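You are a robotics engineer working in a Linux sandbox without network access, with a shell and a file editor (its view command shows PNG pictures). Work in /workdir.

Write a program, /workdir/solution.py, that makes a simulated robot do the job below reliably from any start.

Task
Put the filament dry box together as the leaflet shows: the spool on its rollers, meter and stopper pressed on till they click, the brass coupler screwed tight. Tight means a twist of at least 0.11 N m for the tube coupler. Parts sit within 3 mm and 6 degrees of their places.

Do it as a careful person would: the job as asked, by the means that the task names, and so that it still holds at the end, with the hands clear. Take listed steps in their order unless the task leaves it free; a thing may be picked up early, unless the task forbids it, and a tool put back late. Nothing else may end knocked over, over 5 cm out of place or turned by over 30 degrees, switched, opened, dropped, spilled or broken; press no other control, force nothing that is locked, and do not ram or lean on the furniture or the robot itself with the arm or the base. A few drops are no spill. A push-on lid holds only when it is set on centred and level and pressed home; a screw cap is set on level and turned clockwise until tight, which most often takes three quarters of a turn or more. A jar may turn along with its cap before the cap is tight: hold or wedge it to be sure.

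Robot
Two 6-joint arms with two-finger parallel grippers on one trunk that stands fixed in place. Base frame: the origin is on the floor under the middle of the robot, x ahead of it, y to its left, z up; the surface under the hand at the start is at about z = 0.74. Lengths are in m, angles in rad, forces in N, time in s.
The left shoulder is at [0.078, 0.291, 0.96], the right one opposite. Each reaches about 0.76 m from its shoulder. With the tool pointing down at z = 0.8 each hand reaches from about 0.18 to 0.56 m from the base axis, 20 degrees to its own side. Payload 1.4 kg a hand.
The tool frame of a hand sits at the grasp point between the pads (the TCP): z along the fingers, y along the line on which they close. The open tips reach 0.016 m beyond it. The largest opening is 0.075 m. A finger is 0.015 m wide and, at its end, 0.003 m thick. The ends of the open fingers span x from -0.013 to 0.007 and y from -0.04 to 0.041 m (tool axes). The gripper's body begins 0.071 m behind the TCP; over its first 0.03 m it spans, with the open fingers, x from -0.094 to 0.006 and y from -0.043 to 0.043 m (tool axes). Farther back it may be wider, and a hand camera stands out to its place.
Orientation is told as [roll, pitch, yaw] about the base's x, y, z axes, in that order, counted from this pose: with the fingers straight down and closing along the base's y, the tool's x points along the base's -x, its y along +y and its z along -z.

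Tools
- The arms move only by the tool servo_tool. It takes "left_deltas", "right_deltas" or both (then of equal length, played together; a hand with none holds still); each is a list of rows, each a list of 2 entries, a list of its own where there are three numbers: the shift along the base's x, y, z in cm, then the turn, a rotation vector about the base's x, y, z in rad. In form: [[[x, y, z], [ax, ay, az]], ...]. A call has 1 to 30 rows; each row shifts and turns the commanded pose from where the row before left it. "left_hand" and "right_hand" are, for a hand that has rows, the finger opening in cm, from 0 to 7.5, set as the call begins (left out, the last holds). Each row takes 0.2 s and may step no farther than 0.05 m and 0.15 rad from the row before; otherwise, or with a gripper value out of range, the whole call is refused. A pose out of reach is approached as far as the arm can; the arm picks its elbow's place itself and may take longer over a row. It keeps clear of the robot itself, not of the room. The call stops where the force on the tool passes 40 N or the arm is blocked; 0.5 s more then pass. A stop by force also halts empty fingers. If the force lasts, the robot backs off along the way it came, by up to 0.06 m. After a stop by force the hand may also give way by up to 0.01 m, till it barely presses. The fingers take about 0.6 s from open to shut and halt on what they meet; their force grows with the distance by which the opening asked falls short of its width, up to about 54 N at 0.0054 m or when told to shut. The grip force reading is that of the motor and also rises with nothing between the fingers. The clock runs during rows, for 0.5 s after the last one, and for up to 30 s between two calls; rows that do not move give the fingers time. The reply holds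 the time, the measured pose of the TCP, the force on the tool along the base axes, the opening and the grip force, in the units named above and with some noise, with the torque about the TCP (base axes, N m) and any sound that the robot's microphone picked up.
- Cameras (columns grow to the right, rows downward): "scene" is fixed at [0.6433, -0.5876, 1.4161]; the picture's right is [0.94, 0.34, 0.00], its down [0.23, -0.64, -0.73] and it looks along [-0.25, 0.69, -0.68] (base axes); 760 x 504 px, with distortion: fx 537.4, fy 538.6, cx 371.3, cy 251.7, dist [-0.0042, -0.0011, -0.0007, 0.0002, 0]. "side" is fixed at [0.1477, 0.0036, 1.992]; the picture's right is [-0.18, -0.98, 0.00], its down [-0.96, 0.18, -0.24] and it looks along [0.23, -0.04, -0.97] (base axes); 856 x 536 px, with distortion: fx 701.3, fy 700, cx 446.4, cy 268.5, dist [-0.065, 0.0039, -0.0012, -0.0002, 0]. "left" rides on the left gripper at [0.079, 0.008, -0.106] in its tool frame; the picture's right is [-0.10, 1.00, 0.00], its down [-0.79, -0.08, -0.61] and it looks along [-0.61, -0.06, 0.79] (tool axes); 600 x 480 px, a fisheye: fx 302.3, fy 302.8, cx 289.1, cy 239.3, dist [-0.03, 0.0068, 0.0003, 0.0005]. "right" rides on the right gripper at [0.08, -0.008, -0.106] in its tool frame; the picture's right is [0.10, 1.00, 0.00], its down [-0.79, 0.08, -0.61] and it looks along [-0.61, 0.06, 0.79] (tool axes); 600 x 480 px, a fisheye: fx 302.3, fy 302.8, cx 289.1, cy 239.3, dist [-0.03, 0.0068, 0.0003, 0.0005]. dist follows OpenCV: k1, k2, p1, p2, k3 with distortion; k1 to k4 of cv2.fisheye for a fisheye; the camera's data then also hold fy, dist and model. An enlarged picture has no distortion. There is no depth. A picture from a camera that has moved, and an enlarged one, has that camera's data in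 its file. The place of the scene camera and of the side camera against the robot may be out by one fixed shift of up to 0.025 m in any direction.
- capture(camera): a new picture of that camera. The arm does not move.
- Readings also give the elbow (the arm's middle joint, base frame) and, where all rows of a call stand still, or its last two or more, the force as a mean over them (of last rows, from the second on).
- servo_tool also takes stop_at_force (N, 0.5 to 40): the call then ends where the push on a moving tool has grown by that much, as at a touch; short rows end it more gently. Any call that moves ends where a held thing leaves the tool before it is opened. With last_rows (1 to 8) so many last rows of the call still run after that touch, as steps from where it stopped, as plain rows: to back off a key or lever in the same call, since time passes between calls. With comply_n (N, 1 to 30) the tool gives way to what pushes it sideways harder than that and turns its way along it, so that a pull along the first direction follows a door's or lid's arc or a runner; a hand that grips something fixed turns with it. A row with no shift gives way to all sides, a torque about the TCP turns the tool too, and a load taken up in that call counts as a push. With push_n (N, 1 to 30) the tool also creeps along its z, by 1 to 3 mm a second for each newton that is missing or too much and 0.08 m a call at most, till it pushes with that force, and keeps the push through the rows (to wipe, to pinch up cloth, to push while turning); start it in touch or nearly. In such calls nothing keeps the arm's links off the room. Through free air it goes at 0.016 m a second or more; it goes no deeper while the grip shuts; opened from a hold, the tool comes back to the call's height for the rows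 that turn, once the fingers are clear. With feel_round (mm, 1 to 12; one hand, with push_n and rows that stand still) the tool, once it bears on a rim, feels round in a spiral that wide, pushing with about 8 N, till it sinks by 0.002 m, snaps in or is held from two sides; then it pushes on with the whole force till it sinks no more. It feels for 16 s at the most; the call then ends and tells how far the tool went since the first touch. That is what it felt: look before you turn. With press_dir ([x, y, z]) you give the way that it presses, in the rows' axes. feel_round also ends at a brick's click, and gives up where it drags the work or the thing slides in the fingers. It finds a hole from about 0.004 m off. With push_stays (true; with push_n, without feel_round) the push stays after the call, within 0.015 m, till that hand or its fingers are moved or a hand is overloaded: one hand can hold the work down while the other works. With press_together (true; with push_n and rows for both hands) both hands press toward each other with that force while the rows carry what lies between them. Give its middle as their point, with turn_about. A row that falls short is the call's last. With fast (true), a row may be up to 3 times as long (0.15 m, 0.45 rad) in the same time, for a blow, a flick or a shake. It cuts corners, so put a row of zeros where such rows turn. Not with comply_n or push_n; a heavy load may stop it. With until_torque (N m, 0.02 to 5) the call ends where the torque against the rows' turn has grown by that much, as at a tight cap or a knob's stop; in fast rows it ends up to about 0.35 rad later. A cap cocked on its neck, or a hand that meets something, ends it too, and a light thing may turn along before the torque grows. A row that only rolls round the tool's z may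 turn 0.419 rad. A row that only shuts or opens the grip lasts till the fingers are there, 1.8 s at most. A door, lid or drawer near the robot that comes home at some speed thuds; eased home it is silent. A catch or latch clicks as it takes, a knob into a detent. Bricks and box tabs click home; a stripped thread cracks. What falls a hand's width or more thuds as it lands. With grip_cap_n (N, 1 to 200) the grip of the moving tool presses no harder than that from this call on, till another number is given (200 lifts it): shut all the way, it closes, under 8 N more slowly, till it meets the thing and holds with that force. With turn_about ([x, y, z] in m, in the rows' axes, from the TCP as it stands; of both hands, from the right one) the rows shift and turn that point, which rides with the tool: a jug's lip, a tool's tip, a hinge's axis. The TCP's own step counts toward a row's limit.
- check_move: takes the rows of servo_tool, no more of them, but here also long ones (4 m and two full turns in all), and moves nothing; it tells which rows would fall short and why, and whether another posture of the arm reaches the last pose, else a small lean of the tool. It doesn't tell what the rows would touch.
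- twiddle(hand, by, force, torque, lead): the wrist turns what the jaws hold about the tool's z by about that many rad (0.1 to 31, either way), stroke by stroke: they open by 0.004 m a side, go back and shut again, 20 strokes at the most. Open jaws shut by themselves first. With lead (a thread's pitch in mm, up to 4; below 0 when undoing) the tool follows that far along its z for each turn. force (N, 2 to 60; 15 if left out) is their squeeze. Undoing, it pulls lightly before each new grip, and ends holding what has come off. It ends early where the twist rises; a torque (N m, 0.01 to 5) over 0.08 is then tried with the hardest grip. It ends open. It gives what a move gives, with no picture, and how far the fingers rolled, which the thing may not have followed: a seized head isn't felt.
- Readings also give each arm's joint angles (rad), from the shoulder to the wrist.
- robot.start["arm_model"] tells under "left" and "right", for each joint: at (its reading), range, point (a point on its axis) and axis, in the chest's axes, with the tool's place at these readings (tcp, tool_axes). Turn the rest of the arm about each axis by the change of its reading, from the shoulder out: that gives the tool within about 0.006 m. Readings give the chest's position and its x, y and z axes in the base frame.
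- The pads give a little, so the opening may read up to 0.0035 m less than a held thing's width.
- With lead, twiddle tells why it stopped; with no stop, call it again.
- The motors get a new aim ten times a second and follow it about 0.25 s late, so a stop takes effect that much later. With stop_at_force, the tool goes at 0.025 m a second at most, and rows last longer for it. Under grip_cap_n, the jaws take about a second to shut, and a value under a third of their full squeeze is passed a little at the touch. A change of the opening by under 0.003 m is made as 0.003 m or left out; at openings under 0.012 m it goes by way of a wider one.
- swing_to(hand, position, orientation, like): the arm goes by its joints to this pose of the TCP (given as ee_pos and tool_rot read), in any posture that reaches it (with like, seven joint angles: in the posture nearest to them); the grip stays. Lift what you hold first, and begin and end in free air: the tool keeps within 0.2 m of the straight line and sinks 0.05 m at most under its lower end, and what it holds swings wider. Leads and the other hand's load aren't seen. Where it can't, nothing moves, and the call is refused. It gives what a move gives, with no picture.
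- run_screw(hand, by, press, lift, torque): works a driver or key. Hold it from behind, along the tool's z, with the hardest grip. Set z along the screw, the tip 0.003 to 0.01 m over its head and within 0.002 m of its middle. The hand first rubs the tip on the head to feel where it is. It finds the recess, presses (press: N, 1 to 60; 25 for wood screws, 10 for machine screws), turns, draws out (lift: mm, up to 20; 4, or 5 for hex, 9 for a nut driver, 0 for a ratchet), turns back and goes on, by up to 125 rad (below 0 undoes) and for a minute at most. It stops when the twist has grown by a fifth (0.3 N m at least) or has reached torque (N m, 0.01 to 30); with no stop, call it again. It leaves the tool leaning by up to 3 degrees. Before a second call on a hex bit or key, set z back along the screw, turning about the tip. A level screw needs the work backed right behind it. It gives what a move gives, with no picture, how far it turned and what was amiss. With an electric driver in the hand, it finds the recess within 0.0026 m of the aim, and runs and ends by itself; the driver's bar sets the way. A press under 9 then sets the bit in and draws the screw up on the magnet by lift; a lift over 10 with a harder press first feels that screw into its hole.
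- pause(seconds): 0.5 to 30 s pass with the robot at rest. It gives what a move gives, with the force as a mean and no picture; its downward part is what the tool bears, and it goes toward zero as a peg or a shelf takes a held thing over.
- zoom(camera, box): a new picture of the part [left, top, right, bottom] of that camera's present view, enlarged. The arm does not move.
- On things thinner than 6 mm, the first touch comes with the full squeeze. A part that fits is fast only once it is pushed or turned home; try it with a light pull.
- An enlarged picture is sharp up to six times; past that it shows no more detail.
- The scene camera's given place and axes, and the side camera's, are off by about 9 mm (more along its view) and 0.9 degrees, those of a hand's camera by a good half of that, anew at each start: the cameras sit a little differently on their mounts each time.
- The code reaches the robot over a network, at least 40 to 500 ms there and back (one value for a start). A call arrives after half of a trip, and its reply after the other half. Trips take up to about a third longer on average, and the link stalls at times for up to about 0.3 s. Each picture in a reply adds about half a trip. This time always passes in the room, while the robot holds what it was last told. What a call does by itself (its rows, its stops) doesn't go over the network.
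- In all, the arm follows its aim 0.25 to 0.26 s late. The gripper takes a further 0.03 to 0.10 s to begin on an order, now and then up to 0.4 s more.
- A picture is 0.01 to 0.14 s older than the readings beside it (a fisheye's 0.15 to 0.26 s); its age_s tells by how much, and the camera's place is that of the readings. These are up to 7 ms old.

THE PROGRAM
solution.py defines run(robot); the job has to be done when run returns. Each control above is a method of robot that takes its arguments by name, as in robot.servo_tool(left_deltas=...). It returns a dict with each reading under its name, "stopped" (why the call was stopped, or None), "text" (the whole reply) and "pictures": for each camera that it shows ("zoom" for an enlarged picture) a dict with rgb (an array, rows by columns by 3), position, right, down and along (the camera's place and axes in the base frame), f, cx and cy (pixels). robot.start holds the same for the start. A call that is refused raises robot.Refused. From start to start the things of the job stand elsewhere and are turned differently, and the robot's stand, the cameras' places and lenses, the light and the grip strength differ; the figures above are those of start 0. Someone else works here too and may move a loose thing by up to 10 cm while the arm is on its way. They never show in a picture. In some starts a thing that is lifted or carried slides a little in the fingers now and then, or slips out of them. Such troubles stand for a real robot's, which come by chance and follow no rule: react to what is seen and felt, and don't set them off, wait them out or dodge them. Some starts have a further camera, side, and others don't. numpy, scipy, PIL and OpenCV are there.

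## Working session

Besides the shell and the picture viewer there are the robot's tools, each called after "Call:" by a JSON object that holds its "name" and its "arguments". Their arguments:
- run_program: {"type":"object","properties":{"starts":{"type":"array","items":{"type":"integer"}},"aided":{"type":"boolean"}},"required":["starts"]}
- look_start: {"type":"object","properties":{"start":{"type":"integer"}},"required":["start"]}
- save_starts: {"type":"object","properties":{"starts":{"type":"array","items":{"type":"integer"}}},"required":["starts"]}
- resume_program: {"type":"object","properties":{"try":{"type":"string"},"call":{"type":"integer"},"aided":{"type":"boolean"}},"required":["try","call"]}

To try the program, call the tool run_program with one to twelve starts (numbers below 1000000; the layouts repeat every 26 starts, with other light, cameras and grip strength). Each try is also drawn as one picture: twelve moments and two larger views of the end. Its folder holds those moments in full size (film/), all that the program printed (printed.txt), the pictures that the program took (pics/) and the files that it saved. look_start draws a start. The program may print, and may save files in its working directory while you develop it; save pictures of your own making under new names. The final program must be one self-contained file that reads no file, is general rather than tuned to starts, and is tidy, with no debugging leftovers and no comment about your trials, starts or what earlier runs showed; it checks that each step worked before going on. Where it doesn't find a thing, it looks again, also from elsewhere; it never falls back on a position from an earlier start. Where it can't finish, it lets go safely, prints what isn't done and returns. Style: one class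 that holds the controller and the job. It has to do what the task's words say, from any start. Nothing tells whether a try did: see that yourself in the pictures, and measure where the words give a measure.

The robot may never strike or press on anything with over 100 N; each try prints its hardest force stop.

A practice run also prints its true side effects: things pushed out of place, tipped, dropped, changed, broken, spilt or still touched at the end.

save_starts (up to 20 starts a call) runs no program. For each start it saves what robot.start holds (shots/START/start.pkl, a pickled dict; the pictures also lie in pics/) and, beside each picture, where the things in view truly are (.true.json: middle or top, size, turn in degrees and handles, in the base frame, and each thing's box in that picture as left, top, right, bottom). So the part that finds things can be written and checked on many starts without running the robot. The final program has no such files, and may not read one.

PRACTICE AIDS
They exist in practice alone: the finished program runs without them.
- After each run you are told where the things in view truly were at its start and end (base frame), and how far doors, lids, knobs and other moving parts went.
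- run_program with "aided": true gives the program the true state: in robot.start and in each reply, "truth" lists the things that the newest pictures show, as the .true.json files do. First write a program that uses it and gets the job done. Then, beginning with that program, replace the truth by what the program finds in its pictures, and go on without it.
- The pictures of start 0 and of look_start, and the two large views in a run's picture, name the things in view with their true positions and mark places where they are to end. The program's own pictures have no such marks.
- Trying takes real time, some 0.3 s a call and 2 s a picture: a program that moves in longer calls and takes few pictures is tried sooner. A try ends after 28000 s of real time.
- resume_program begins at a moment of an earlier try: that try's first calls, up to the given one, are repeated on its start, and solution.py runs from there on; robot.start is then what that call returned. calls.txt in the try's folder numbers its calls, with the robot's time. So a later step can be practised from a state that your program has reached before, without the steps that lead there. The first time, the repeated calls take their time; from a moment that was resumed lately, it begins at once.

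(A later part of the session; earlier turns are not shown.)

```bash
cd /workdir && cat src/h_survey.py src/j_job.py
```

```text
    def others(self, thing):
        """The shapes and poses of all things but one."""
        return [(other.kind.shape, other.pose) for other in self.things.values() if other is not thing]

    def move(self, thing, motion):
        """Note that a thing has moved, and so the parts that sit on it."""
        for each in self.things.values():
            if each is thing or rides_on(each, thing):
                each.pose = nudged(np.eye(4), between(np.eye(4), motion @ each.pose))

    def shift_to(self, thing, frame):
        """Note a new pose of a thing. A seated hood takes the base along."""
        if thing.name == "hood" and thing.carrier:
            self.move(thing.carrier, footprint(frame) @ inverse(footprint(thing.pose)))
        self.move(thing, frame @ inverse(thing.pose))

    def close_up(self, arm, thing, margin=0.012):
        model = thing.kind.shape
        return self.look_at(arm, carry(thing.pose, model.centre), 0.42 * length(model.high - model.low) + margin)

    def best_fit(self, thing, view, start, likely, possible, steps, reach, enough):
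        """Fit a thing's shape to a view. While its support is not enough, it is also tried from some steps away,
        and such a fit is taken if it explains clearly more of the picture.

        likely and possible are the errors of the pose to start from, each as six columns of small motions.
        """
        attempt = functools.partial(fit, thing.kind.shape, views=[view], count=int(400 + 5000 * thing.kind.size), others=self.others(thing))
        best = attempt(start, spread=likely @ likely.T, reaches=[each for each in (6, 4, 3, 2, 1, 0.7, 0.5) if each <= reach])
        to_beat = 1.15 * best.explained + 0.006
        for step in steps:
            if best.support < enough and best.seen > GLIMPSE:
                other = attempt(nudged(start, step), spread=possible @ possible.T, reaches=(reach + 4, 4, 2, 1, 0.7, 0.5))
                merit = other.explained / (1 + 1.5 * length(between(start, other.pose)[3:]))
                if merit > to_beat and other.seen > GLIMPSE:
                    best, to_beat = other, merit
        return best

    def refit(self, thing, view, spread=(0.003, 0.04), least=SURE):
        """Refine a thing's pose from one view; returns False if the view shows that it is not there."""
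        start, likely, possible = thing.pose, np.repeat(spread, 3), np.repeat((0.005, min(0.1, 0.006 / thing.kind.size)), 3)
        if is_level(thing):
            start = standing(top_of(thing), heading(start)) @ shift(-Z * thing.kind.shape.high[2])
            likely[3:5] = possible[3:5] = OFF_LEVEL
        steps = np.c_[1.6 * ring(8), self.random.normal(size=(8, 4)) * [0.4, 1, 1, 1]] * possible
        found = self.best_fit(thing, view, start, np.diag(likely), np.diag(possible), steps, 6, CLEAR)
        if found.support >= least:
            self.shift_to(thing, found.pose)
        return found.support >= least or found.seen <= GLIMPSE

    def track(self, carrier, view):
        """Refit a thing that should have stayed in its place and may be largely hidden."""
        return self.refit(carrier, view, (0.002, 0.01), 0.7 * SURE)

    # ------------------------------------------------------------ finding things

    def viewpoints(self, arm, points, distances, count=2500):
        """Random free postures in which the hand's camera looks down at one of the points, with the camera's poses."""
        draw = self.random.uniform
        targets = points[self.random.integers(len(points), size=count)]
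        bearing = np.arctan2(targets[:, 1] - arm.foot[1, 3], targets[:, 0] - arm.foot[0, 3])
        tools = (spins(Z, bearing) @ spins(Y, draw(-0.8, 0.3, count)) @ spins(X, draw(-0.4, 0.4, count))
                 @ spins(Z, draw(-1.9, 1.9, count)) @ spin(Y * np.pi))
        rays = sight_lines(arm.lens, draw((0.3, 0.15), (0.7, 0.4), (count, 2)) * arm.size) * draw(*distances, (count, 1))
        tools[:, :3, 3] = targets - (tools[:, :3, :3] @ carry(arm.mount, rays)[..., None])[..., 0]
        joints = joints_for(arm, tools)
        good = (joint_room(joints) > 0.07) & (tools[:, 2, 3] > 0.83)
        good[good] = arm_clearance(arm, joints[good], self.balls_of(arm, OPEN), self.obstacles()) > PADDING
        return joints[good], tools[good] @ arm.mount

    def sight_quality(self, arm, cameras, points):
        """For each camera pose, how well it shows each point: 0 if hidden, 1 from straight above at 0.3 m."""
        pixels = np.clip(project(arm.lens, carry_each(np.linalg.inv(cameras), points)), 0, arm.size - 1).astype(int)
        solids = [solid for solid in self.obstacles() if all(solid is not space for space in self.unseen)]
        offsets = cameras[:, None, :3, 3] - points
        steep = unit(offsets)[..., 2]
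        return (arm.sight[pixels[..., 1], pixels[..., 0]] * in_sight(cameras[:, None, :3, 3], points, solids)
                * (steep > 0.6) * steep * 0.3 / length(offsets))

    def vantage(self, arm, spots, wanted, distances, bonus=None):
        """Go where the hand's camera best shows the wanted spots; returns how much each is wanted after that."""
        joints, cameras = self.viewpoints(arm, spots[wanted > 0.3 * np.median(wanted)], distances)
        quality = self.sight_quality(arm, cameras, spots)
        gain = quality @ wanted
        gain = gain / max(gain.max(initial=0), 1e-9) - 0.1 * np.abs(joints - arm.joints).max(1)
        for best in np.argsort(-gain - (bonus(joints, cameras) if bonus else 0))[:5]:
            with contextlib.suppress(NoWay):
                self.travel(arm, joints[best], OPEN)
                return wanted * (1 - 0.6 * np.minimum(quality[best], 1))
        raise NoWay(f"no place for the {arm.name} hand to look from")

    def survey(self):
        """Look over the table with both hands, learn the arms' errors from the base, and find the things.

        Returns whether the base and its board were found; parts that were not are noted as lost.
        """
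        spots, wanted = spots_in(np.array([[0.19, -0.55], [0.7, 0.41]]), 0.05), 1.0
        for arm in self.arms[::-1]:
            self.choose(arm)
            arm.sight = cv2.erode(open_sight(self.picture(arm)), np.ones((25, 25)), borderValue=0)
            own_side, own_fingers, support = np.where(spots[:, 1] * arm.side > -0.17, 1, 0.05), [], 0
            for step in range(12):
                known = [s.joints for s in self.sightings if s.arm is arm]
                if len(known) >= 6 and step >= 7:
                    break
                bonus = functools.partial(self.new_look_at_base, arm, known) if len(known) < 6 else None
                wanted = self.vantage(arm, spots, wanted * own_side, (0.33, 0.47), bonus) / own_side
                if step < 2 or step < 5 and support < CLEAR:
                    own_fingers.append(self.look_at(arm, true_tool(arm)[:3, 3], 0.05))
                    support = self.sight_fingers(arm, own_fingers)
                self.views.append(self.picture(arm))
                self.sight_base(self.views[-1])
            self.park(arm)
            self.views = [self.posed(view) for view in self.views]
            sure = self.identify("hood")
        doubtful = ["hood"] * (not sure) + [name for name in SEARCH_ORDER if not self.identify(name) and name in PARTS]
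        if "base" not in self.things or "board" not in self.things:
            return False
        self.board, self.unseen = self.things.pop("board"), []
        self.lost = [self.things.setdefault(name, new_thing(name, shift(-Z) @ self.board.pose)) for name in doubtful]
        return True

    def new_look_at_base(self, arm, known, joints, cameras):
        """What it is worth to see the base from postures unlike the known ones."""
        base = self.things.get("base")
        outline = carry(base.pose if base else standing([0.46, -0.04, BOARD]), block((-0.1, 0.1), (-0.05, 0.05), (0.031,)))
        novelty = np.min([length((joints - q) * [2, 1, 1, 1, 2, 0.6]) for q in known] + [np.full(len(joints), 1.5)], 0)
        return self.sight_quality(arm, cameras, outline).all(1) * (0.3 + 0.5 * novelty)

    def identify(self, name):
        """Take the best candidate in the survey's views for a thing; returns whether it is a good one."""
        kind = KINDS[name.split()[0]]
        self.things.pop(name, None)
        found = candidates(kind, self.views, WORK_AREA, [TABLE + 0.003 * (kind.size < LARGE)], self.things.values())
        if found:
            self.things[name] = new_thing(name, found[0].pose)
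            self.orient(self.things[name], self.views)
        return bool(found) and found[0].score > 0.7 * LIKELY

    def orient(self, thing, views):
        """Tell how a part lies that looks much the same in several ways."""
        if thing.name not in ("hood", *FASTENED) or thing.carrier and thing.name != "hood":
            return
        views = best_views(views, carry(thing.pose, thing.kind.core), self.others(thing), 5)
        attempt = functools.partial(fit, thing.kind.shape, views=views, spread=np.repeat([0.002, 0.002 / thing.kind.size], 3),
                                    reaches=(5, 3, 2, 1), count=int(150 + 4000 * thing.kind.size), others=self.others(thing))
        if thing.name in SMALL:
            rests = [standing(thing.pose[:3, 3], yaw * DEG) @ tilt for tilt, yaws in thing.kind.rests for yaw in yaws]
            best = max(map(attempt, rests), key=lambda found: found.explained)
            if best.explained > 1.1 * attempt(thing.pose).explained + 0.004:
                thing.pose = best.pose
        if thing.name == "stopper":
            thing.pose = thing.pose @ spin(X * np.pi * is_upside_down(thing.pose, views))
        elif thing.name == "meter":
            thing.pose = thing.pose @ spin(Z * np.pi * reads_upside_down(thing.pose, views))
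        elif thing.name == "hood" and not any(other.carrier is thing for other in self.things.values()):
            if attempt(thing.pose @ spin(Z * np.pi)).explained > 1.06 * attempt(thing.pose).explained:
                thing.pose = thing.pose @ spin(Z * np.pi)

    def examine(self, arm, thing):
        """Have a close look at a loose part; returns whether it lies the way that it was thought to."""
        view, before = self.close_up(arm, thing, 0.02), thing.pose
        if not self.refit(thing, view, (0.004, 0.08)):
            raise self.missing(thing)
        self.orient(thing, [view])
        return length(between(before, thing.pose)[3:]) < 30 * DEG

    def study(self, thing):
        """Look along a small part that lies on its side, to tell its ends apart."""
        def end_on(_, cameras):
            shown = self.sight_quality(arm, cameras, spots).all(1)
            return 3 * shown * np.abs(unit(cameras[:, :3, 3] - thing.pose[:3, 3]) @ thing.pose[:3, 2])

        spots = thing.pose[:3, 3] + block((-0.02, 0.02), (-0.02, 0.02), (0.014,))
        for arm in self.nearest_first(thing.pose):
            with contextlib.suppress(NoWay):
                self.choose(arm)
                self.vantage(arm, spots, np.ones(len(spots)), (0.16, 0.28), end_on)
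                return self.examine(arm, thing)

    def find(self, thing):
        """Look for a thing that isn't where it was. A base is known by what is on it."""
        hood, spool = self.things["hood"], self.things["spool"]
        if thing.name != "base":
            self.search_for(thing, thing.kind)
        elif length(hood.pose[:2, 3] - thing.pose[:2, 3]) < 0.04:
            beneath = inverse(footprint(hood.pose)) @ footprint(thing.pose)
            self.search_for(hood, hood.kind)
            self.move(thing, footprint(hood.pose) @ beneath @ inverse(footprint(thing.pose)))
        else:
            self.search_for(thing, KINDS["loaded base"] if spool.carrier else thing.kind)

    def search_for(self, thing, kind):
        """Look for a thing of some appearance: round its last place first, then all over the table."""
        place, views = thing.pose[:3, 3], []
        rest = [other for other in self.things.values() if other is not thing and not rides_on(other, thing)]
        for radius, count in ((0.14, 4), (0.24, 4), (1, 10)):
            area = np.clip([place[:2] - radius, place[:2] + radius], *WORK_AREA)
            spots = spots_in(area, min(radius / 4, 0.05))
            wanted = 1 / (0.5 + length(spots[:, :2] - place[:2]) / radius)
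            self.unseen = [upright_box(*area.T / MM, (700, (BOARD + min(kind.size, 0.175)) / MM))]
            tops = [carry(other.pose, other.kind.shape.corners)[:, 2].max() for other in rest
                    if other.kind.name != "leaflet" and length(other.pose[:2, 3] - place[:2]) < radius + other.kind.size / 2]
            for arm in self.nearest_first(thing.pose)[:1 if radius < 0.2 else 2]:
                self.choose(arm)
                for _ in range(count if radius < 0.2 else count // 2):
                    wanted = self.vantage(arm, spots, wanted, (0.22, 0.33) if radius < 0.2 else (0.3, 0.45))
                    views.append(self.picture(arm))
            for top in (0, max(tops, default=0))[:1 if thing.name == "base" else 2]:
                levels = np.arange(TABLE + 0.003, max(top + 0.005, BOARD), 2.5 * kind.voxel)
                found = candidates(kind, views, area, levels, rest)
                if found and found[0].score > (LIKELY if radius < 1 else 0.7 * LIKELY):
                    keeps_way = thing.name == "base" or thing.name == "hood" and thing.carrier is not None
                    turned_round = keeps_way and found[0].pose[:3, 0] @ thing.pose[:3, 0] < 0
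                    self.shift_to(thing, found[0].pose @ spin(Z * np.pi * turned_round))
                    self.orient(thing, views)
                    self.unseen = []
                    return
        raise Trouble(f"the {thing.name} was not found")

    def sight_base(self, view):
        """Use a view of the base, where it shows well, to refine the calibration."""
        base, arm = self.things.get("base"), view.arm
        guesses = [base.pose] if base else []
        if not any(s.arm is arm for s in self.sightings):
            guesses += [g.pose for g in distinct(search(KINDS["base"], [view], WORK_AREA, [BOARD]), 0.04, 0.3)[:3]]
        fits = [fit(SHAPES["base"], guess, [view], [0.03] * 3 + [0.1] * 3, (25, 15, 8, 4, 2, 1, 1)) for guess in guesses]
        found = max(fits, key=lambda f: f.support, default=None)
        if found is None or found.support < 0.42 or found.seen < 0.2:
            return found
        if base is None:
            base = self.things["base"] = new_thing("base", found.pose)
        if found.pose[:3, 0] @ base.pose[:3, 0] < 0:
            found.pose = found.pose @ spin(Z * np.pi)
        self.sightings.append(Record(arm=arm, joints=view.joints, from_camera=inverse(view.pose) @ found.pose))
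        errors, base.pose = calibrate(self.arms, self.sightings, base.pose)
        for each, values in zip(self.arms, errors):
            each.errors = values
        return found

    # ------------------------------------------------------------ the job

    def free_seats(self, thing):
        """The part's carrier, and the poses of those seats on it that no other part has taken."""
        name, seats = SEATS[thing.kind.name]
        carrier = self.things[name]
        taken = [other.pose[:3, 3] for other in self.things.values() if other.kind is thing.kind and other.carrier and other is not thing]
        return carrier, [seat for seat in carrier.pose @ seats if all(length(seat[:3, 3] - place) > 0.02 for place in taken)]

    def misfit(self, thing):
        """How far a part is from the nearest of its free seats: aside, up or down, and turned."""
        poses = np.concatenate([seat @ thing.kind.turns for seat in self.free_seats(thing)[1]])
        centre = thing.kind.shape.centre
        offsets = carry_each(poses, centre[None])[:, 0] - carry(thing.pose, centre)
        angles = length(turn_of(poses @ inverse(thing.pose)))
        if len(thing.kind.turns) >= len(ROUND):
            angles = np.arccos(np.clip(poses[:, :3, 2] @ thing.pose[:3, 2], -1, 1))
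        misfits = np.c_[length(offsets[:, :2]), np.abs(offsets[:, 2]), angles]
        return misfits[(misfits / thing.kind.leeway).max(1).argmin()]

    def is_seated(self, thing):
        """Whether a part seems to be in a seat; one that was so before is given more leeway."""
        return (self.misfit(thing) < thing.kind.leeway * (2 if thing.carrier else 1)).all()

    def judge(self, arm, thing):
        """From a picture of a part and its carrier together: "seated", "amiss" or "unseen"."""
        carrier, view = self.free_seats(thing)[0], self.close_up(arm, thing, 0.045)
        self.track(carrier, view)
        if not self.refit(thing, view):
            return "unseen"
        if thing.name == "hood":
            self.orient(thing, [view])
        if not self.is_seated(thing):
            return "amiss"
        thing.carrier = carrier
        return "seated"

    def inspect(self, parts):
        """Judge some parts from above, from a second place those that don't seem seated, and note what is to be done.

        A part that is fast can't have shifted on its carrier: there it is the carrier that is looked for anew.
        """
        carrier, verdicts = self.free_seats(parts[-1])[0], {}
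        model = carrier.kind.shape
        outline = carry(carrier.pose, block(*np.c_[model.low, model.high][:2], (model.high[2],)))
        for arm in self.nearest_first(carrier.pose):
            tops = [[*thing.pose[:2, 3], carry(thing.pose, thing.kind.shape.corners)[:, 2].max() + 0.005] for thing in parts]
            with contextlib.suppress(NoWay):
                self.choose(arm)
                self.vantage(arm, np.r_[tops, outline], np.ones(len(parts) + len(outline)), (0.2, 0.33))
                if self.track(carrier, self.close_up(arm, carrier)):
                    verdicts.update({thing.name: self.judge(arm, thing) for thing in parts})
            parts = [thing for thing in parts if verdicts.get(thing.name) != "seated"]
            if not parts:
                return
        for thing in parts:
            if verdicts.get(thing.name) == "unseen":
                self.lost.append(thing)
            elif not verdicts or thing.fast or thing.turned > 0.3:
                self.lost.append(carrier)
            else:
                unseat(thing)

    def leave(self, arm, thing):
        """Take the hand off a part in its seat, and see how it lies."""
        self.release(arm)
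        if self.judge(arm, thing) != "seated":
            self.inspect([thing])

    def insert(self, arm, carrier, seat):
        """Put the held part into its seat."""
        thing, kind = arm.held, arm.held.kind
        seat = inverse(carrier.pose) @ self.pose_for(arm, [carrier.pose @ seat], "seat")
        self.travel(arm, joints_for(arm, self.over(arm, carrier.pose @ seat, kind.looks[0])))
        for height in kind.looks[1:]:
            self.compare(arm, carrier, seat)
            arm.engaged = True
            self.glide(arm, self.over(arm, carrier.pose @ seat, height), 0.007)
        aim = seat
        for misses in range(5):
            self.dip(arm, carrier, aim)
            self.lower(arm, carrier.pose @ aim)
            self.compare(arm, carrier, seat)
            if self.entered(thing):
                return
            if misses:
                aim = inverse(carrier.pose) @ shift(self.error_of_sight(arm, carrier.pose @ seat)) @ carrier.pose @ seat
            self.glide(arm, self.over(arm, carrier.pose @ aim, kind.looks[-1] + 0.003), 0.006)
        raise self.missing(carrier, f"doesn't take the {thing.name}")

    def error_of_sight(self, arm, seat):
        """How far along the line of sight a part is misjudged that rests on its seat's rim, by the height that it seems to have."""
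        ray = unit(arm.held.pose[:3, 3] - (true_tool(arm) @ arm.mount)[:3, 3])
        return ray * np.clip((self.height_over(arm, seat) - arm.held.kind.rim) * ray[2] / (ray[2] ** 2 + 0.05), -3.5 * MM, 3.5 * MM)

    def entered(self, thing):
        """Whether a held part is so far in its seat that it can't miss it."""
        return (self.misfit(thing) < np.maximum(thing.kind.leeway, [5 * MM, min(0.6 * thing.kind.rim, 6.5 * MM), 10 * DEG])).all()

    def best_poke(self, thing):
        """The arm and the pose of the shut hand, from a part's top, in which pressing on it bends the arm least."""
        tools, options = shift(top_of(thing)) @ POKES, []
        for arm in self.arms:
            costs = self.effort(arm, tools, np.zeros(len(tools)), self.obstacles(thing), 0.005)
            for k in np.flatnonzero(np.isfinite(costs)):
                joints = joints_for(arm, tools[k])
                aim = joints + self.give(arm, joints, TIPS, -Z * PRESSING[-1])
                cost = costs[k] + 40 * length(between(tools[k], true_tool(arm, aim))[:3]) + 20 * max(0, 0.05 - joint_room(aim))
                options.append(Record(arm=arm, poke=POKES[k], cost=cost))
        if not options:
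            raise NoWay(f"no hand gets at the {thing.name} to press it")
        return cheapest(options)

    def press(self, thing):
        """Press a seated part home with the shut fingertips."""
        best = self.best_poke(thing)
        arm = best.arm
        self.choose(arm)
        self.travel(arm, joints_for(arm, shift(top_of(thing)) @ best.poke @ shift(-Z * STANDOFF)), 0)
        if self.judge(arm, thing) != "seated":
            return self.inspect([thing])
        arm.engaged, touch = True, shift(top_of(thing)) @ best.poke
        self.glide(arm, shift(Z * 0.007) @ touch, 0.008)
        self.settle(arm, shift(Z * 0.006) @ touch, TIPS, (1.2 * MM, 2.5 * MM, 0.05), 4)
        self.glide(arm, shift(-Z * 0.002) @ touch, 0.003, fine=True, free=False)
        self.bear_down(arm)
        thing.fast = "snap" in self.heard
        arm.mishaps += [arm.joints] * (not thing.fast)
        self.leave(arm, thing)

    def stroke(self, arm):
        """The tool's poses, step by step, that turn the held coupler clockwise as far as there is room."""
        axis = shift(arm.held.pose[:3, 3])
        tools = axis @ spins(Z, -np.arange(0, 4, SCREW_STEP)) @ inverse(axis) @ true_tool(arm)
        path = joints_for(arm, tools)
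        free = (joint_room(path[1:]) > 0.02) & (np.abs(np.diff(path, axis=0)).max(1) < 2.5 * SCREW_STEP)
        free[free] = arm_clearance(arm, path[1:][free], hand_balls(arm.width + SPARE / 2), self.obstacles()) > -0.003
        return tools[1:1 + np.append(free, False).argmin()]

    def screw(self, arm):
        """Turn the held coupler, bearing on it lightly, till it resists or the wrist is at its end; returns whether it is tight.

        It goes step by step where the twist is not known to be low, so that the box isn't turned along.
        An arm can bind in a long stroke, so the coupler counts as tight only if it resists a fresh grip at once.
        """
        thing, arm.load, twists = arm.held, -BEARING, []
        self.grip(arm, 0, grip_cap_n=HARD)
        tools, done, sunk = self.stroke(arm), 0, 0.0
        while done < len(tools):
            before, steps = true_tool(arm), 1 if done < 4 or max(twists[-2:]) > RISING else 5
            sunk = min(sunk, before[2, 3] - tools[0, 2, 3])
            path = joints_for(arm, shift(Z * sunk) @ tools[done:done + steps])
            if joint_room(path).min() < 0:
                break
            self.drive(arm, path, free=False)
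            done += steps
            thing.turned -= between(before, true_tool(arm))[5] / (2 * np.pi)
            twists.append(arm.torque[2])
            if any(len(twists) >= running and min(twists[-running:]) > twist for twist, running in RESISTING):
                return done <= AT_ONCE
        return False

    def advance(self, thing):
        """Make the next move toward a part's being home."""
        if thing.carrier and thing.name in PRESSED:
            return self.press(thing)
        if thing.name in SMALL and abs(thing.pose[2, 2]) < 0.7:
            self.study(thing)
        plan, self.heard = self.plan(thing), ""
        arm = plan.arm
        self.grasp(plan)
        if plan.carrier is self.board:
            self.lift(arm)
            return self.put_aside(arm, [self.board.pose @ plan.seat])
        if thing.carrier is None:
            self.lift(arm)
            self.insert(arm, plan.carrier, plan.seat)
        if thing.name == "coupler":
            thing.carrier = plan.carrier
            thing.fast = self.screw(arm)
        self.leave(arm, thing)
        if thing.turned > MOST_TURNS and not thing.fast:
            unseat(thing)

    def free_hands(self):
        """Let go of a part that is in its seat, and put any other aside."""
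        for arm in self.arms:
            if arm.held is None:
                if arm.engaged:
                    self.release(arm)
            elif arm.held.carrier or self.entered(arm.held):
                self.leave(arm, arm.held)
            else:
                if arm.engaged:
                    self.lift(arm)
                try:
                    self.put_aside(arm, self.places_aside(arm.held))
                except NoWay:
                    as_it_hangs = yawed(45, 360, spin(Y * np.pi) @ pose(arm.grasp[:3, :3]))
                    self.put_aside(arm, [shift(Z * 0.01) @ place for place in self.places_aside(arm.held, stands=as_it_hangs)])

    def clear_up(self):
        """Get the hands free and find what is lost."""
        self.free_hands()
        for name in dict.fromkeys(thing.name for thing in self.lost):
            thing = self.things[name]
            self.find(thing)
            self.lost = [other for other in self.lost if other is not thing]
            if name in PARTS and (self.misfit(thing)[:2] < 0.015).all():
                self.inspect([thing])
            else:
                unseat(thing)

    def install(self, thing):
        """Work on a part till it is home; a stroke that gets the coupler on doesn't count as an attempt."""
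        attempts = 0
        while self.lost or not is_home(thing):
            if attempts == ATTEMPTS:
                raise Trouble(f"the {thing.name} could not be fitted")
            turned = thing.turned
            try:
                self.clear_up()
                if not self.lost and not is_home(thing):
                    self.advance(thing)
            except Trouble as trouble:
                print(f"Trying again: {trouble}.")
                for arm in self.arms:
                    arm.mishaps += [arm.joints] * arm.engaged
            attempts += thing.turned < turned + 0.04

    def assemble(self):
        """Take the leaflet's steps in their order, checking the parts of each before they are covered."""
        for names in STEPS:
            parts = [self.things[name] for name in names]
            for _ in range(3):
                for thing in parts:
                    self.install(thing)
                self.inspect(parts)
                if not self.lost and all(map(is_home, parts)):
                    break
            if not all(map(is_home, parts)):
                raise Trouble("a part doesn't stay in its seat")

    def withdraw(self):
        """Leave nothing in the hands, and take them clear."""
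        with contextlib.suppress(Trouble):
            self.free_hands()
        for arm in self.arms:
            with contextlib.suppress(Trouble):
                if arm.held is not None:
                    self.lower(arm, shift(Z * (TABLE - arm.held.pose[2, 3])) @ arm.held.pose)
                    self.release(arm)
            with contextlib.suppress(Trouble):
                self.park(arm)

    def run(self):
        try:
            if not (self.survey() or self.survey()):
                raise Trouble("the base and its board were not found")
            self.assemble()
        except Trouble as trouble:
            print(f"Giving up: {trouble}.")
        self.withdraw()
        undone = [name for name in PARTS if name not in self.things or not is_home(self.things[name])]
        print("Not done: " + ", ".join(undone) + "." if undone else "The dry box is put together.")


def run(robot):
    DryBoxJob(robot).run()
```

```bash
cd /workdir && cat src/i_hands.py
```

```text
    # ------------------------------------------------------------ choosing a grasp

    def effort(self, arm, tools, openings, solids, rise, margin=0.06):
        """Cost of each tool pose for coming in along the fingers and for lifting from there; inf where it can't be.

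        Postures like those in which something has gone wrong cost more.
        """
        stops = [tools, tools @ shift(-Z * 0.02), tools @ shift(-Z * STANDOFF), shift(Z * rise / 2) @ tools, shift(Z * rise) @ tools]
        joints = joints_for(arm, np.array(stops))
        rooms, gap = joint_room(joints), np.full(len(tools), -1.0)
        for opening in np.unique(openings):
            chosen = (rooms.min(0) > margin) & (openings == opening) & (tools[:, 2, 2] < 0.1)
            if chosen.any():
                gaps = arm_clearance(arm, joints[:, chosen].reshape(-1, 6), hand_balls(opening), solids)
                gap[chosen] = gaps.reshape(len(stops), -1).min(0)
        cost = np.full(len(tools), np.inf)
        good = gap > (margin - 0.06) / 15
        eyes, spots = (stops[2][good] @ arm.mount)[:, :3, 3], tools[good, :3, 3]
        blind = 0.8 * ~in_sight(eyes, spots + Z * 0.015, solids) + 3 * ~in_sight(eyes, spots - Z * 0.02, BODY)
        tilt = np.arccos(np.clip(-tools[good, 2, 2], -1, 1))
        cost[good] = (tilt ** 2 + 10 * np.maximum(tilt - 0.88, 0) + 2 * tools[good, 2, 1] ** 2 + blind
                      + 4 * np.maximum(0.25 - rooms[0, good], 0) + 5 * np.maximum(0.16 - rooms.min(0)[good], 0)
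                      + 120 * np.maximum(0.006 - gap[good], 0) + np.maximum(1.2 - joints[0, good, 2], 0)
                      + sum(np.exp(-length((joints[0, good] - mishap) / 0.4) ** 2) for mishap in arm.mishaps))
        return cost

    def best_turns(self, arm, thing, frames, grips, stage, solids, margin=0.06):
        """For each grip, the least cost of having a part so in one of some frames, and the pose that has it.

        stage is "take", "seat" or "screw". Screwing costs less where the hand can turn on for long.
        """
        poses = np.concatenate([frame @ thing.kind.turns for frame in frames])
        tools = poses[None] @ grips.tools[:, None]
        openings = np.minimum(grips.widths + SPARE / (2 if stage == "seat" else 1), OPEN)
        rise = {"seat": thing.kind.looks[0], "screw": 0.005}.get(stage, max(LIFT, self.depth_in_seat(thing, frames[0])))
        costs = self.effort(arm, tools.reshape(-1, 4, 4), np.repeat(openings, len(poses)), solids, rise, margin)
        costs = costs.reshape(tools.shape[:2])
        if stage == "screw":
            steps = np.cumprod([np.isfinite(np.roll(costs, k, 1)) for k in range(1, STROKE + 1)], 0).sum(0)
            costs = np.where(steps > 1, costs + STROKE / np.maximum(steps, 1), np.inf)
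        return costs.min(1), poses[costs.argmin(1)]

    def depth_in_seat(self, thing, frame):
        """How far a part in some pose has to go up to be clear of its seat."""
        offsets = [(frame - seat)[:3, 3] for seat in self.free_seats(thing)[1]]
        return max([0] + [thing.kind.looks[0] - offset[2] for offset in offsets if length(offset[:2]) < 0.04 and offset[2] > -0.03])

    def access(self, thing, frames, stage):
        """For each arm and each grip of a part, the cost of having it so in one of some frames, and the best pose."""
        both = [self.best_turns(arm, thing, frames, thing.kind.grips, stage, self.obstacles(thing)) for arm in self.arms]
        return Record(costs=np.array([costs for costs, _ in both]) + thing.kind.grips.costs / 2, poses=[poses for _, poses in both])

    def grounded(self, thing):
        """A thing's pose, raised if it seems to reach into what it lies on."""
        corners = carry(thing.pose, thing.kind.shape.corners)
        return shift(Z * np.clip(np.max(np.where(self.on_board(corners), BOARD, TABLE) - corners[:, 2]), 0, 0.008)) @ thing.pose

    def on_board(self, points, border=0.002):
        return (np.abs(carry(inverse(self.board.pose), points)[..., :2]) < self.board.kind.solids[0].half[:2] - border).all(-1)

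    def joined(self, thing, taking, setting, carrier):
        """The cheapest way to take a part and to set it down with one grip."""
        costs = taking.costs + setting.costs
        arm, k = np.unravel_index(costs.argmin(), costs.shape)
        return Record(thing=thing, arm=self.arms[arm], cost=costs[arm, k], width=thing.kind.grips.widths[k], carrier=carrier,
                      grip=inverse(self.grounded(thing)) @ taking.poses[arm][k] @ thing.kind.grips.tools[k],
                      seat=inverse(carrier.pose) @ setting.poses[arm][k])

    def places_aside(self, thing, *avoided, targets=HANDY, stands=None):
        """Poses in which a part can stand on bare places of the board, near some targets but away from some things."""
        spots = carry(self.board.pose, block(np.arange(-0.27, 0.28, 0.015), np.arange(-0.135, 0.14, 0.015), (0.006,)))
        solids = self.obstacles(thing)[len(FURNITURE) + len(self.unseen) + 1:]
        apart = np.min([length(spots - other.pose[:3, 3]) for other in (self.things["base"], *avoided)], 0)
        places, nearly_upright = [], thing.pose[2, 2] > np.cos(18 * DEG)
        as_it_lies = yawed(45, 360, pose(thing.pose[:3, :3])) if nearly_upright and targets is ALL_OVER else []
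        for rest in stands or thing.kind.stands + as_it_lies:
            rest = shift(-Z * carry(rest, thing.kind.shape.corners)[:, 2].min()) @ rest
            centres, radii = carry(rest, thing.kind.balls[:, :3]), thing.kind.balls[:, 3]
            outline, low = spots[:, None] + centres * [1, 1, 0] + Z * 0.008, centres[:, 2] - radii < 0.01
            room = np.min([(distance_to(solid, outline) - radii).min(1) for solid in solids], 0)
            usable = (room > 0.015) & self.on_board(outline[:, low], radii[low, None] + 0.004).all(1)
            for target in targets:
                merit = np.minimum(room, 0.06) + 0.5 * np.minimum(apart, 0.17) - 0.1 * len(targets) * length(spots[:, :2] - target)
                place = shift(spots[np.where(usable, merit, -9).argmax()]) @ rest
                if usable.any() and not any(np.allclose(place, other, atol=0.04) for other in places):
                    places.append(place)
        return places

    def own_move(self, thing, targets=HANDY):
        """The cheapest way to start a part toward its seat: straight there, or to a place where it can be grasped anew."""
        carrier, seats = self.free_seats(thing)
        taking, seating = self.access(thing, [self.grounded(thing)], "take"), self.access(thing, seats, "seat")
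        plans = [self.joined(thing, taking, seating, carrier)]
        if plans[0].cost > 1.5 * DETOUR and np.isfinite(taking.costs.min() + seating.costs.min()):
            stages = [self.access(thing, [place], "take") for place in self.places_aside(thing, targets=targets)
                      if length(between(place, thing.pose) * np.repeat([1, 0.1], 3)) > 0.03]
            onward = [(stage.costs + seating.costs).min() + DETOUR for stage in stages]
            for stage, cost in zip(stages, onward):
                plans.append(self.joined(thing, taking, stage, self.board))
                plans[-1].cost += min(cost, *((stage.costs + other.costs).min() + DETOUR + rest for other, rest in zip(stages, onward)))
        return cheapest(plans)

    @contextlib.contextmanager
    def supposing(self, poses):
        """Plan as if some things had other poses, given by their names."""
        real = {name: self.things[name].pose for name in poses}
        for name in poses:
            self.things[name].pose = poses[name]
        try:
            yield
        finally:
            for name in poses:
                self.things[name].pose = real[name]

    def cost_if(self, thing, poses):
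        with self.supposing(poses):
            return self.own_move(thing).cost

    def making_way(self, other, thing, poses):
        """The move of a loose part to the place where it best lets a part be fitted, with some poses supposed by then."""
        taking = self.access(other, [self.grounded(other)], "take")
        places = self.places_aside(other, thing, other) if np.isfinite(taking.costs.min()) else []
        plans = sorted((self.joined(other, taking, self.access(other, [place], "take"), self.board) for place in places),
                       key=lambda plan: plan.cost)[:8]
        for plan in plans:
            if np.isfinite(plan.cost):
                plan.cost += self.cost_if(thing, {**poses, other.name: self.board.pose @ plan.seat})
        return cheapest(plans)

    def clearing(self, thing):
        """A move that takes one of one or two loose parts out of the way of another."""
        ends = [frame[:2, 3] for frame in (thing.pose, *self.free_seats(thing)[1])]
        near = [other for other in self.things.values() if other is not thing and other.kind.name in SEATS and other.carrier is None
                and length(ends - other.pose[:2, 3]).min() < 0.15 + other.kind.size / 2]
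        for count in (1, 2):
            plans = []
            for group in itertools.combinations(near, count):
                gone = {other.name: shift(-Z) @ other.pose for other in group}
                if np.isfinite(self.cost_if(thing, gone)):
                    plans += [self.making_way(other, thing, gone) for other in group]
            if np.isfinite(cheapest(plans).cost):
                break
        return cheapest(plans)

    def fetching(self):
        """A move that takes a small part out from behind the base, if the finished box would be badly in its way."""
        finished = {name: self.free_seats(self.things[name])[1][0] for name in PARTS if name not in FASTENED}
        for thing in (self.things[name] for name in FASTENED):
            later = min(self.cost_if(thing, {**finished, "hood": seat}) for seat in self.free_seats(self.things["hood"])[1])
            if later > DETOUR:
                plan = self.making_way(thing, thing, finished)
                if plan.cost + DETOUR / 2 < later:
                    return plan
        return cheapest([])

    def plan(self, thing):
        """The next move that brings a part nearer to being home."""
        if thing.carrier:
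            gripping = self.access(thing, [thing.pose], "screw")
            ways = [lambda: self.joined(thing, gripping, gripping, thing.carrier)]
        else:
            ways = [self.fetching] * (thing.name not in FASTENED)
            ways += [lambda: self.own_move(thing), lambda: self.clearing(thing), lambda: self.own_move(thing, ALL_OVER)]
        for way in ways:
            plan = way()
            if np.isfinite(plan.cost):
                return plan
        raise self.missing(thing, "can't be grasped as it seems to lie")

    # ------------------------------------------------------------ taking and setting down

    def grasp(self, plan):
        """Shut the fingers on a part as planned."""
        arm, thing = plan.arm, plan.thing
        self.choose(arm)
        self.travel(arm, joints_for(arm, self.grounded(thing) @ plan.grip @ shift(-Z * STANDOFF)), min(plan.width + SPARE, OPEN))
        if not self.examine(arm, thing):
            raise Trouble(f"the {thing.name} lies otherwise than it seemed")
        arm.engaged = True
        self.glide(arm, thing.pose @ plan.grip @ shift(-Z * 0.022))
        self.settle(arm, thing.pose @ plan.grip @ shift(-Z * 0.022), within=(2 * MM, 4 * MM, 0.04), tries=3)
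        self.glide(arm, thing.pose @ plan.grip, 0.006, fine=True)
        self.refit(thing, self.close_up(arm, thing), (0.0015, 0.03))
        self.settle(arm, thing.pose @ plan.grip, within=(1.8 * MM, 1.5 * MM, 0.05), tries=5)
        self.clasp(arm, thing, plan.width, plan.grip)

    def lift(self, arm):
        depth = self.depth_in_seat(arm.held, arm.held.pose)
        self.back_off(arm, Z * (depth if depth > 0.005 else LIFT))
        arm.engaged = False
        self.check_hold(arm)

    def clasp(self, arm, thing, width, grip):
        """Shut the fingers on a part: the pads centre it and turn it square to their faces."""
        self.grip(arm, 0, grip_cap_n=thing.kind.squeeze)
        if abs(arm.opening - width + MM) > 4 * MM:
            raise self.missing(thing, "was missed by the fingers")
        seen, planned = inverse(true_tool(arm)) @ thing.pose, inverse(grip)
        square = pose(swing(seen[:3, :3] @ planned[1, :3], Y)) @ shift(-PAD) @ seen
        arm.held, arm.width, arm.load = thing, arm.opening, thing.kind.weight
        arm.grasp = shift(PAD + Y * (planned[1, 3] - square[1, 3])) @ square

    def check_hold(self, arm):
        """See how the part sits in the fingers now: it can slide between the pads and swivel on them."""
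        thing = arm.held
        view = self.close_up(arm, thing)
        tool = true_tool(arm, view.joints)
        lever = np.eye(6)
        lever[:3, 3:] = np.cross(np.eye(3), arm.grasp[:3, 3] - PAD).T
        motions = (np.kron(np.eye(2), tool[:3, :3]) @ lever)[:, [0, 2, 1, 3, 4, 5]]
        slides = np.r_[np.outer([0, 0.005, 0.01, 0.015], -motions[2, :2]), 0.004 * ring(6)]
        steps = np.c_[slides, [0] * 4 + [0.15, -0.15] * 3] @ motions[:, [0, 1, 4]].T
        found = self.best_fit(thing, view, tool @ arm.grasp, motions * [0.0015, 0.0015, 0.0005, 0.01, 0.03, 0.015],
                              motions * [0.003, 0.003, 0.0005, 0.015, 0.1, 0.02], steps, 3, PLAIN)
        if found.support >= SURE:
            arm.grasp, thing.pose = inverse(tool) @ found.pose, found.pose

    def pose_for(self, arm, frames, stage):
        """Of some frames and their like, the one that the held part can best be brought to."""
        held = Record(tools=inverse(arm.grasp)[None], widths=np.array([arm.width]))
        if frames:
            costs, poses = self.best_turns(arm, arm.held, frames, held, stage, self.obstacles(), 0.012)
            if np.isfinite(costs[0]):
                return poses[0]
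        raise NoWay(f"the {arm.held.name} can't be set down from this grasp")

    @staticmethod
    def over(arm, frame, height):
        """The tool's pose that holds its part at a height over a frame."""
        return shift(Z * height) @ frame @ inverse(arm.grasp)

    def compare(self, arm, carrier, seat):
        """Look at the held part and at its seat."""
        self.check_hold(arm)
        view = self.look_at(arm, (carrier.pose @ seat)[:3, 3], 0.05 + arm.held.kind.size / 3)
        if not self.track(carrier, view) and not arm.engaged:
            raise self.missing(carrier)

    @staticmethod
    def foot_of(arm):
        """The middle of the held part's lowest level, in the tool frame."""
        thing = arm.held
        middle = carry(thing.pose, thing.kind.shape.centre)
        return carry(inverse(true_tool(arm)), np.r_[middle[:2], carry(thing.pose, thing.kind.shape.corners)[:, 2].min()])

    def height_over(self, arm, frame):
        return arm.held.pose[2, 3] - frame[2, 3]

    def dip(self, arm, carrier, seat):
        """Line the held part up just over its seat's rim till the pictures show it so, and take it just under the rim.

        That last move is made by the shoulder alone, which keeps it on course.
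        """
        rim = arm.held.kind.rim
        for tolerance in np.array([0.7, 0.9, 0.9, 1.1, 1.3, 1.5]) * MM:
            self.compare(arm, carrier, seat)
            foot = self.foot_of(arm)
            fall = tool_slopes(arm, arm.joints, carry(true_tool(arm), foot))[:3, 1]
            hover = shift(fall / fall[2] * HOVER) @ self.over(arm, carrier.pose @ seat, rim)
            if not self.settle(arm, hover, foot, (tolerance, 2.5 * MM, 0.04), 5, fall):
                break
        step = (rim - 0.003 - self.height_over(arm, carrier.pose @ seat)) / fall[2]
        self.drive(arm, arm.joints + np.outer([0.5, 1], np.eye(6)[1] * step), fine=True, free=False)

    def lower(self, arm, frame, beyond=0.004):
        """Let the held part down toward a frame in short steps, till it is there or bears on something."""
        withheld = 0
        while withheld < np.clip(self.height_over(arm, frame), 0.003, 0.006):
            before = self.height_over(arm, frame)
            step = min(0.006, before + beyond)
            if step < 0.003:
                break
            with contextlib.suppress(NoWay):
                self.glide(arm, self.over(arm, frame, before - step), 0.0031, fine=True, free=False)
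            withheld = max(0, withheld + 0.8 * step - before + self.height_over(arm, frame))

    def bear_down(self, arm):
        """Press straight down with the fingertips, harder and harder, till something snaps in."""
        start, lead = true_tool(arm), np.zeros(6)
        for force in PRESSING:
            if "snap" in self.heard:
                break
            sunk = (carry(true_tool(arm), TIPS) - carry(start, TIPS)) * Z
            joints = joints_for(arm, shift(sunk) @ start)
            lead = lead + 0.5 * (joints - arm.joints)
            goal = joints + lead + self.give(arm, joints, TIPS, -Z * force)
            with contextlib.suppress(Bump):
                self.send(arm, [*strides(arm.command, goal, 0.002 * force), goal, goal])

    def release(self, arm, spare=SPARE / 2):
        """Let go without a jolt, and draw the hand back."""
        arm.load = 0.0
        self.relax(arm)
        arm.held, arm.engaged = None, False
        self.grip(arm, arm.opening + spare)
        self.back_off(arm, -true_tool(arm)[:3, 2] * STANDOFF)

    def back_off(self, arm, step):
        """Shift the tool by as much of a step as the arm can."""
        for share in (1, 0.75, 0.5, 0.25):
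            with contextlib.suppress(NoWay):
                return self.glide(arm, shift(step * share) @ true_tool(arm), 0.006)

    def put_aside(self, arm, places):
        """Stand the held part on one of some places."""
        thing, place = arm.held, self.pose_for(arm, places, "take")
        self.travel(arm, joints_for(arm, self.over(arm, place, LIFT)))
        self.check_hold(arm)
        self.glide(arm, self.over(arm, place, 0.008), 0.006)
        self.lower(arm, place, 0.01)
        self.release(arm, SPARE)
        self.examine(arm, thing)
```

```bash
cd /workdir && sed -n '/^\[224 /,/^\[256 /p' runs/032_start68/log.txt | cut -c1-260 | head -60; echo; tail -25 runs/032_start29/log.txt | cut -c1-260
```

```text
[224 568s]   refit base sup 0.62 seen 0.12 moved [ 0.6  0.3  2.4  0.7 -1.5 -1.4]
[224 568s]   refit cartridge 2 sup 0.48 seen 0.48 moved [  1.5  -0.9   1.7   4.  -17.  -11.1]
[224 568s]   judge cartridge 2 seated [0.5 1.8] 1.1deg False 0.00 [([-79.0, 1.4, 37.5], 0.0, 0), ([78.0, 1.6, 37.5], 179.0, 0)]
[224 568s] PLACED cartridge 2 [([-79.0, 1.4, 37.5], 0.0, 0), ([78.0, 1.6, 37.5], 179.0, 0)]
[224 568s] INSPECT ['roller 1', 'roller 2', 'cartridge 1', 'cartridge 2']
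[226 572s]   refit base sup 0.70 seen 0.27 moved [-2.2 -1.  -1.2 -0.3  2.5 -0.4]
[227 572s]   refit base sup 0.73 seen 0.23 moved [ 0.1  0.   0.1  0.4  0.9 -0.2]
[227 572s]   refit roller 1 sup 0.61 seen 0.62 moved [ 0.7 -0.  -0.3  7.   8.1  1.7]
[227 572s]   judge roller 1 seated [1.5 1. ] 1.4deg False 0.00 [([-37.0, 1.6, 22.5], 0.0, 11), ([36.0, -0.6, 22.5], 180.0, 11)]
[228 572s]   refit base sup 0.70 seen 0.18 moved [-0.1  0.1  0.  -0.3 -0.3 -0.1]
[228 572s]   refit roller 2 sup 0.50 seen 0.60 moved [ 1.3  0.2 -1.2  1.2 -8.4 -2.6]
[228 572s]   judge roller 2 seated [1.1 0. ] 0.2deg False 0.00 [([-37.0, 1.6, 22.5], 0.0, 11), ([36.0, -0.6, 22.5], 180.0, 11)]
[229 572s]   refit base sup 0.68 seen 0.15 moved [-0.  -0.2 -0.2 -0.5 -0.7  0.2]
[229 572s]   refit cartridge 1 sup 0.45 seen 0.53 moved [ 1.5  0.2 -1.9  1.8 -8.3 -1. ]
[229 572s]   judge cartridge 1 seated [1.9 0.4] 2.8deg False 0.00 [([-79.0, 1.4, 37.5], 0.0, 0), ([78.0, 1.6, 37.5], 179.0, 0)]
[230 572s]   refit base sup 0.67 seen 0.14 moved [-0.1  0.3  0.1 -0.4 -0.4 -0.5]
[230 572s]   refit cartridge 2 sup 0.38 seen 0.49 moved [ 0.5 -0.2  0.4 32.5 23.6  6.2]
[230 572s]   judge cartridge 2 seated [0.8 2.2] 2.0deg False 0.00 [([-79.0, 1.4, 37.5], 0.0, 0), ([78.0, 1.6, 37.5], 179.0, 0)]
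[230 572s] TAKE spool right cost 5.13 width 48 tilt 19 to board
[232 605s]   refit spool sup 0.44 seen 0.55 moved [  1.7  -1.9   0.1 -11.9  -5.4   3.8]
[236 612s]   settle [ 5.2 -0.8  5.8] -> [ 0.8  0.3 -1.2  2.6 -6.8  5.6] 3 steps
[238 614s]   refit spool sup 0.46 seen 0.50 moved [-0.7 -0.2 -1.5  1.2  1.7 -0.7]
[238 614s]   settle [-0.6 -0.5 -0.2] -> [-0.6 -0.5 -0.2 -2.6 -0.9 -0.7] 0 steps
[241 618s]   hold open 46.7 sup 0.40 seen 0.50 moved [  -3.    -0.6    6.    14.5 -117.8  -19.8]
Trying again: the spool can't be set down from this grasp.
[241 618s]   entered False [341.6  10.4] 93.8deg [([328.5, 83.3, 67.5], 106.0, 57)]
[244 634s]   hold open 46.7 sup 0.29 seen 0.50 moved [ 0.1 -0.4 -0.5  2.4 -3.8 -4.9]
[248 643s]   lower: off [ 1.5 -0.3 -8.9] F [ 0.5 -0.4  0.8] 3 steps
[250 645s]   !! ['heard: thud']
[251 648s]   MOVED spool to [395. 523.  60.] from [[261.0, 86.0, 94.0]]
[251 648s]   !! ['heard: thud']
[252 648s]   refit spool sup 0.04 seen 0.55 moved [ -0.3  -0.5  -0.9  -2.6 -27.1 -11.1]
Trying again: the spool is not where it was.
[252 648s] FIND spool [272.7  24.9 799.2]
    cand spool 1 levels 2s [(8, 19, [258, 14, 804]), (6, 16, [290, -31, 806]), (3, 15, [289, -89, 804])]
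    cand spool 10 levels 4s [(8, 19, [258, 14, 804]), (6, 16, [290, -31, 806]), (7, 16, [181, 68, 917])]
    cand spool 1 levels 2s [(6, 17, [259, -191, 802]), (6, 16, [257, 14, 803]), (6, 16, [171, -201, 811])]
    cand spool 10 levels 5s [(6, 17, [259, -191, 802]), (6, 16, [244, -72, 962]), (6, 16, [257, 14, 803])]
    cand spool 1 levels 4s [(5, 16, [170, 251, 801]), (4, 16, [157, -213, 807]), (5, 15, [264, -196, 801])]
    cand spool 10 levels 9s [(5, 16, [170, 251, 801]), (4, 16, [157, -213, 807]), (5, 15, [264, -196, 801])]
Trying again: the spool was not found.
[299 789s] FIND spool [272.7  24.9 799.2]
    cand spool 1 levels 2s [(7, 17, [221, 146, 801]), (8, 16, [170, 157, 803]), (7, 15, [177, -113, 802])]
    cand spool 10 levels 4s [(7, 17, [221, 146, 801]), (7, 15, [186, -35, 875]), (4, 15, [262, -73, 808])]
    cand spool 1 levels 2s [(5, 17, [197, -150, 809]), (7, 16, [202, -124, 803]), (5, 16, [176, 239, 806])]
    cand spool 10 levels 4s [(7, 17, [200, -102, 929]), (5, 17, [197, -150, 809]), (5, 16, [176, 239, 806])]
    cand spool 1 levels 4s [(6, 18, [177, -137, 793]), (6, 17, [164, 226, 805]), (6, 17, [615, 201, 810])]
    cand spool 10 levels 8s [(6, 18, [177, -137, 793]), (6, 17, [164, 226, 805]), (6, 17, [615, 201, 810])]
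Trying again: the spool was not found.
[340 922s] FIND spool [272.7  24.9 799.2]
    cand spool 1 levels 2s [(6, 19, [230, 4, 806]), (7, 17, [206, -16, 811]), (6, 17, [197, -49, 800])]
    cand spool 10 levels 3s [(6, 19, [230, 4, 806]), (7, 17, [206, -16, 811]), (6, 17, [197, -49, 800])]
    cand spool 1 levels 2s [(6, 18, [154, -127, 802]), (4, 16, [274, -192, 794]), (4, 16, [186, -70, 808])]
    cand spool 10 levels 4s [(6, 18, [154, -127, 802]), (4, 16, [274, -192, 794]), (4, 16, [186, -70, 808])]
    cand spool 1 levels 4s [(4, 17, [208, -386, 805]), (6, 17, [171, 308, 806]), (5, 16, [188, 182, 808])]
    cand spool 10 levels 8s [(4, 17, [208, -386, 805]), (6, 17, [171, 308, 806]), (5, 16, [188, 182, 808])]
Trying again: the spool was not found.
[384 1058s] FIND spool [272.7  24.9 799.2]
    cand spool 1 levels 2s [(7, 19, [171, -52, 808]), (8, 17, [184, -112, 807]), (7, 17, [187, -5, 806])]
    cand spool 10 levels 3s [(13, 23, [169, -34, 938]), (7, 19, [171, -52, 808]), (9, 18, [177, -56, 900])]

[265 568s]   refit base sup 0.34 seen 0.18 moved [ 1.   0.9  1.4  0.2  0.4 -1.4]
[270 577s]   settle [-0.   1.1  3.5] -> [ 0.3 -0.8  0.1 11.9 15.5  7.7] 5 steps
[271 577s]   hold open 43.9 sup 0.42 seen 0.41 moved [ 0.1 -0.1  0.4 -1.2 -2.9  1.5]
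[272 577s]   refit base sup 0.34 seen 0.18 moved [-0.  -0.3  0.3 -0.1 -0.4  2. ]
[277 587s]   settle [-0.2 -1.   0.9] -> [-0.7 -0.2 -0.2 15.8 20.6  0.7] 5 steps
[278 587s]   hold open 43.9 sup 0.38 seen 0.40 moved [ 0.   0.1 -0.3  0.6 -7.7 -1.4]
[279 587s]   refit base sup 0.34 seen 0.18 moved [ 0.1 -0.5  0.3 -0.1 -0.   0.3]
[282 594s]   settle [-0.9 -0.7 -0.2] -> [ 0.4  0.1 -0.3 24.1 23.5 12.5] 3 steps
[283 594s]   hold open 43.9 sup 0.42 seen 0.41 moved [-0.1 -0.1  0.5 -1.9 -2.5  2.8]
[284 594s]   refit base sup 0.35 seen 0.18 moved [-0.   0.  -0.   0.1 -0.1 -0.5]
[284 594s]   settle [-0.2  0.2  0.2] -> [-0.2  0.2  0.2 21.8 26.  14.2] 0 steps
[285 599s]   dip: off [-1.7  1.2  3.1] rim 4.5
[286 601s]   lower: off [-1.   0.8 -1.6] F [-5.8  3.8 -2.2] 1 steps
[287 601s]   hold open 43.9 sup 0.43 seen 0.41 moved [-0.2 -0.1  0.4 -0.5 -4.7  0.5]
[288 601s]   refit base sup 0.34 seen 0.17 moved [-0.8 -0.1 -1.8 -0.1 -0.4 -2.4]
[288 601s]   entered True [0.8 0.1] 0.1deg [([0.1, -1.0, 80.5], 0.0, 56)]
[292 609s]   refit base sup 0.33 seen 0.21 moved [ 0.7 -0.1  1.  -0.1  0.5  2.2]
[292 609s]   refit spool sup 0.51 seen 0.57 moved [-0.1 -0.4  1.5 -1.2  6.6  2.1]
[292 609s]   judge spool seated [1.1 0.6] 0.1deg False 0.00 [([0.1, -1.0, 79.5], 0.0, 56)]
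[292 609s] PLACED spool [([0.1, -1.0, 79.5], 0.0, 56)]
[292 609s] INSPECT ['cartridge 1', 'cartridge 2', 'spool']
Giving up: the left hand met something.
Not done: hood, stopper, meter, coupler.
[300 633s] checkpoint end
CPU 210.018465087
```

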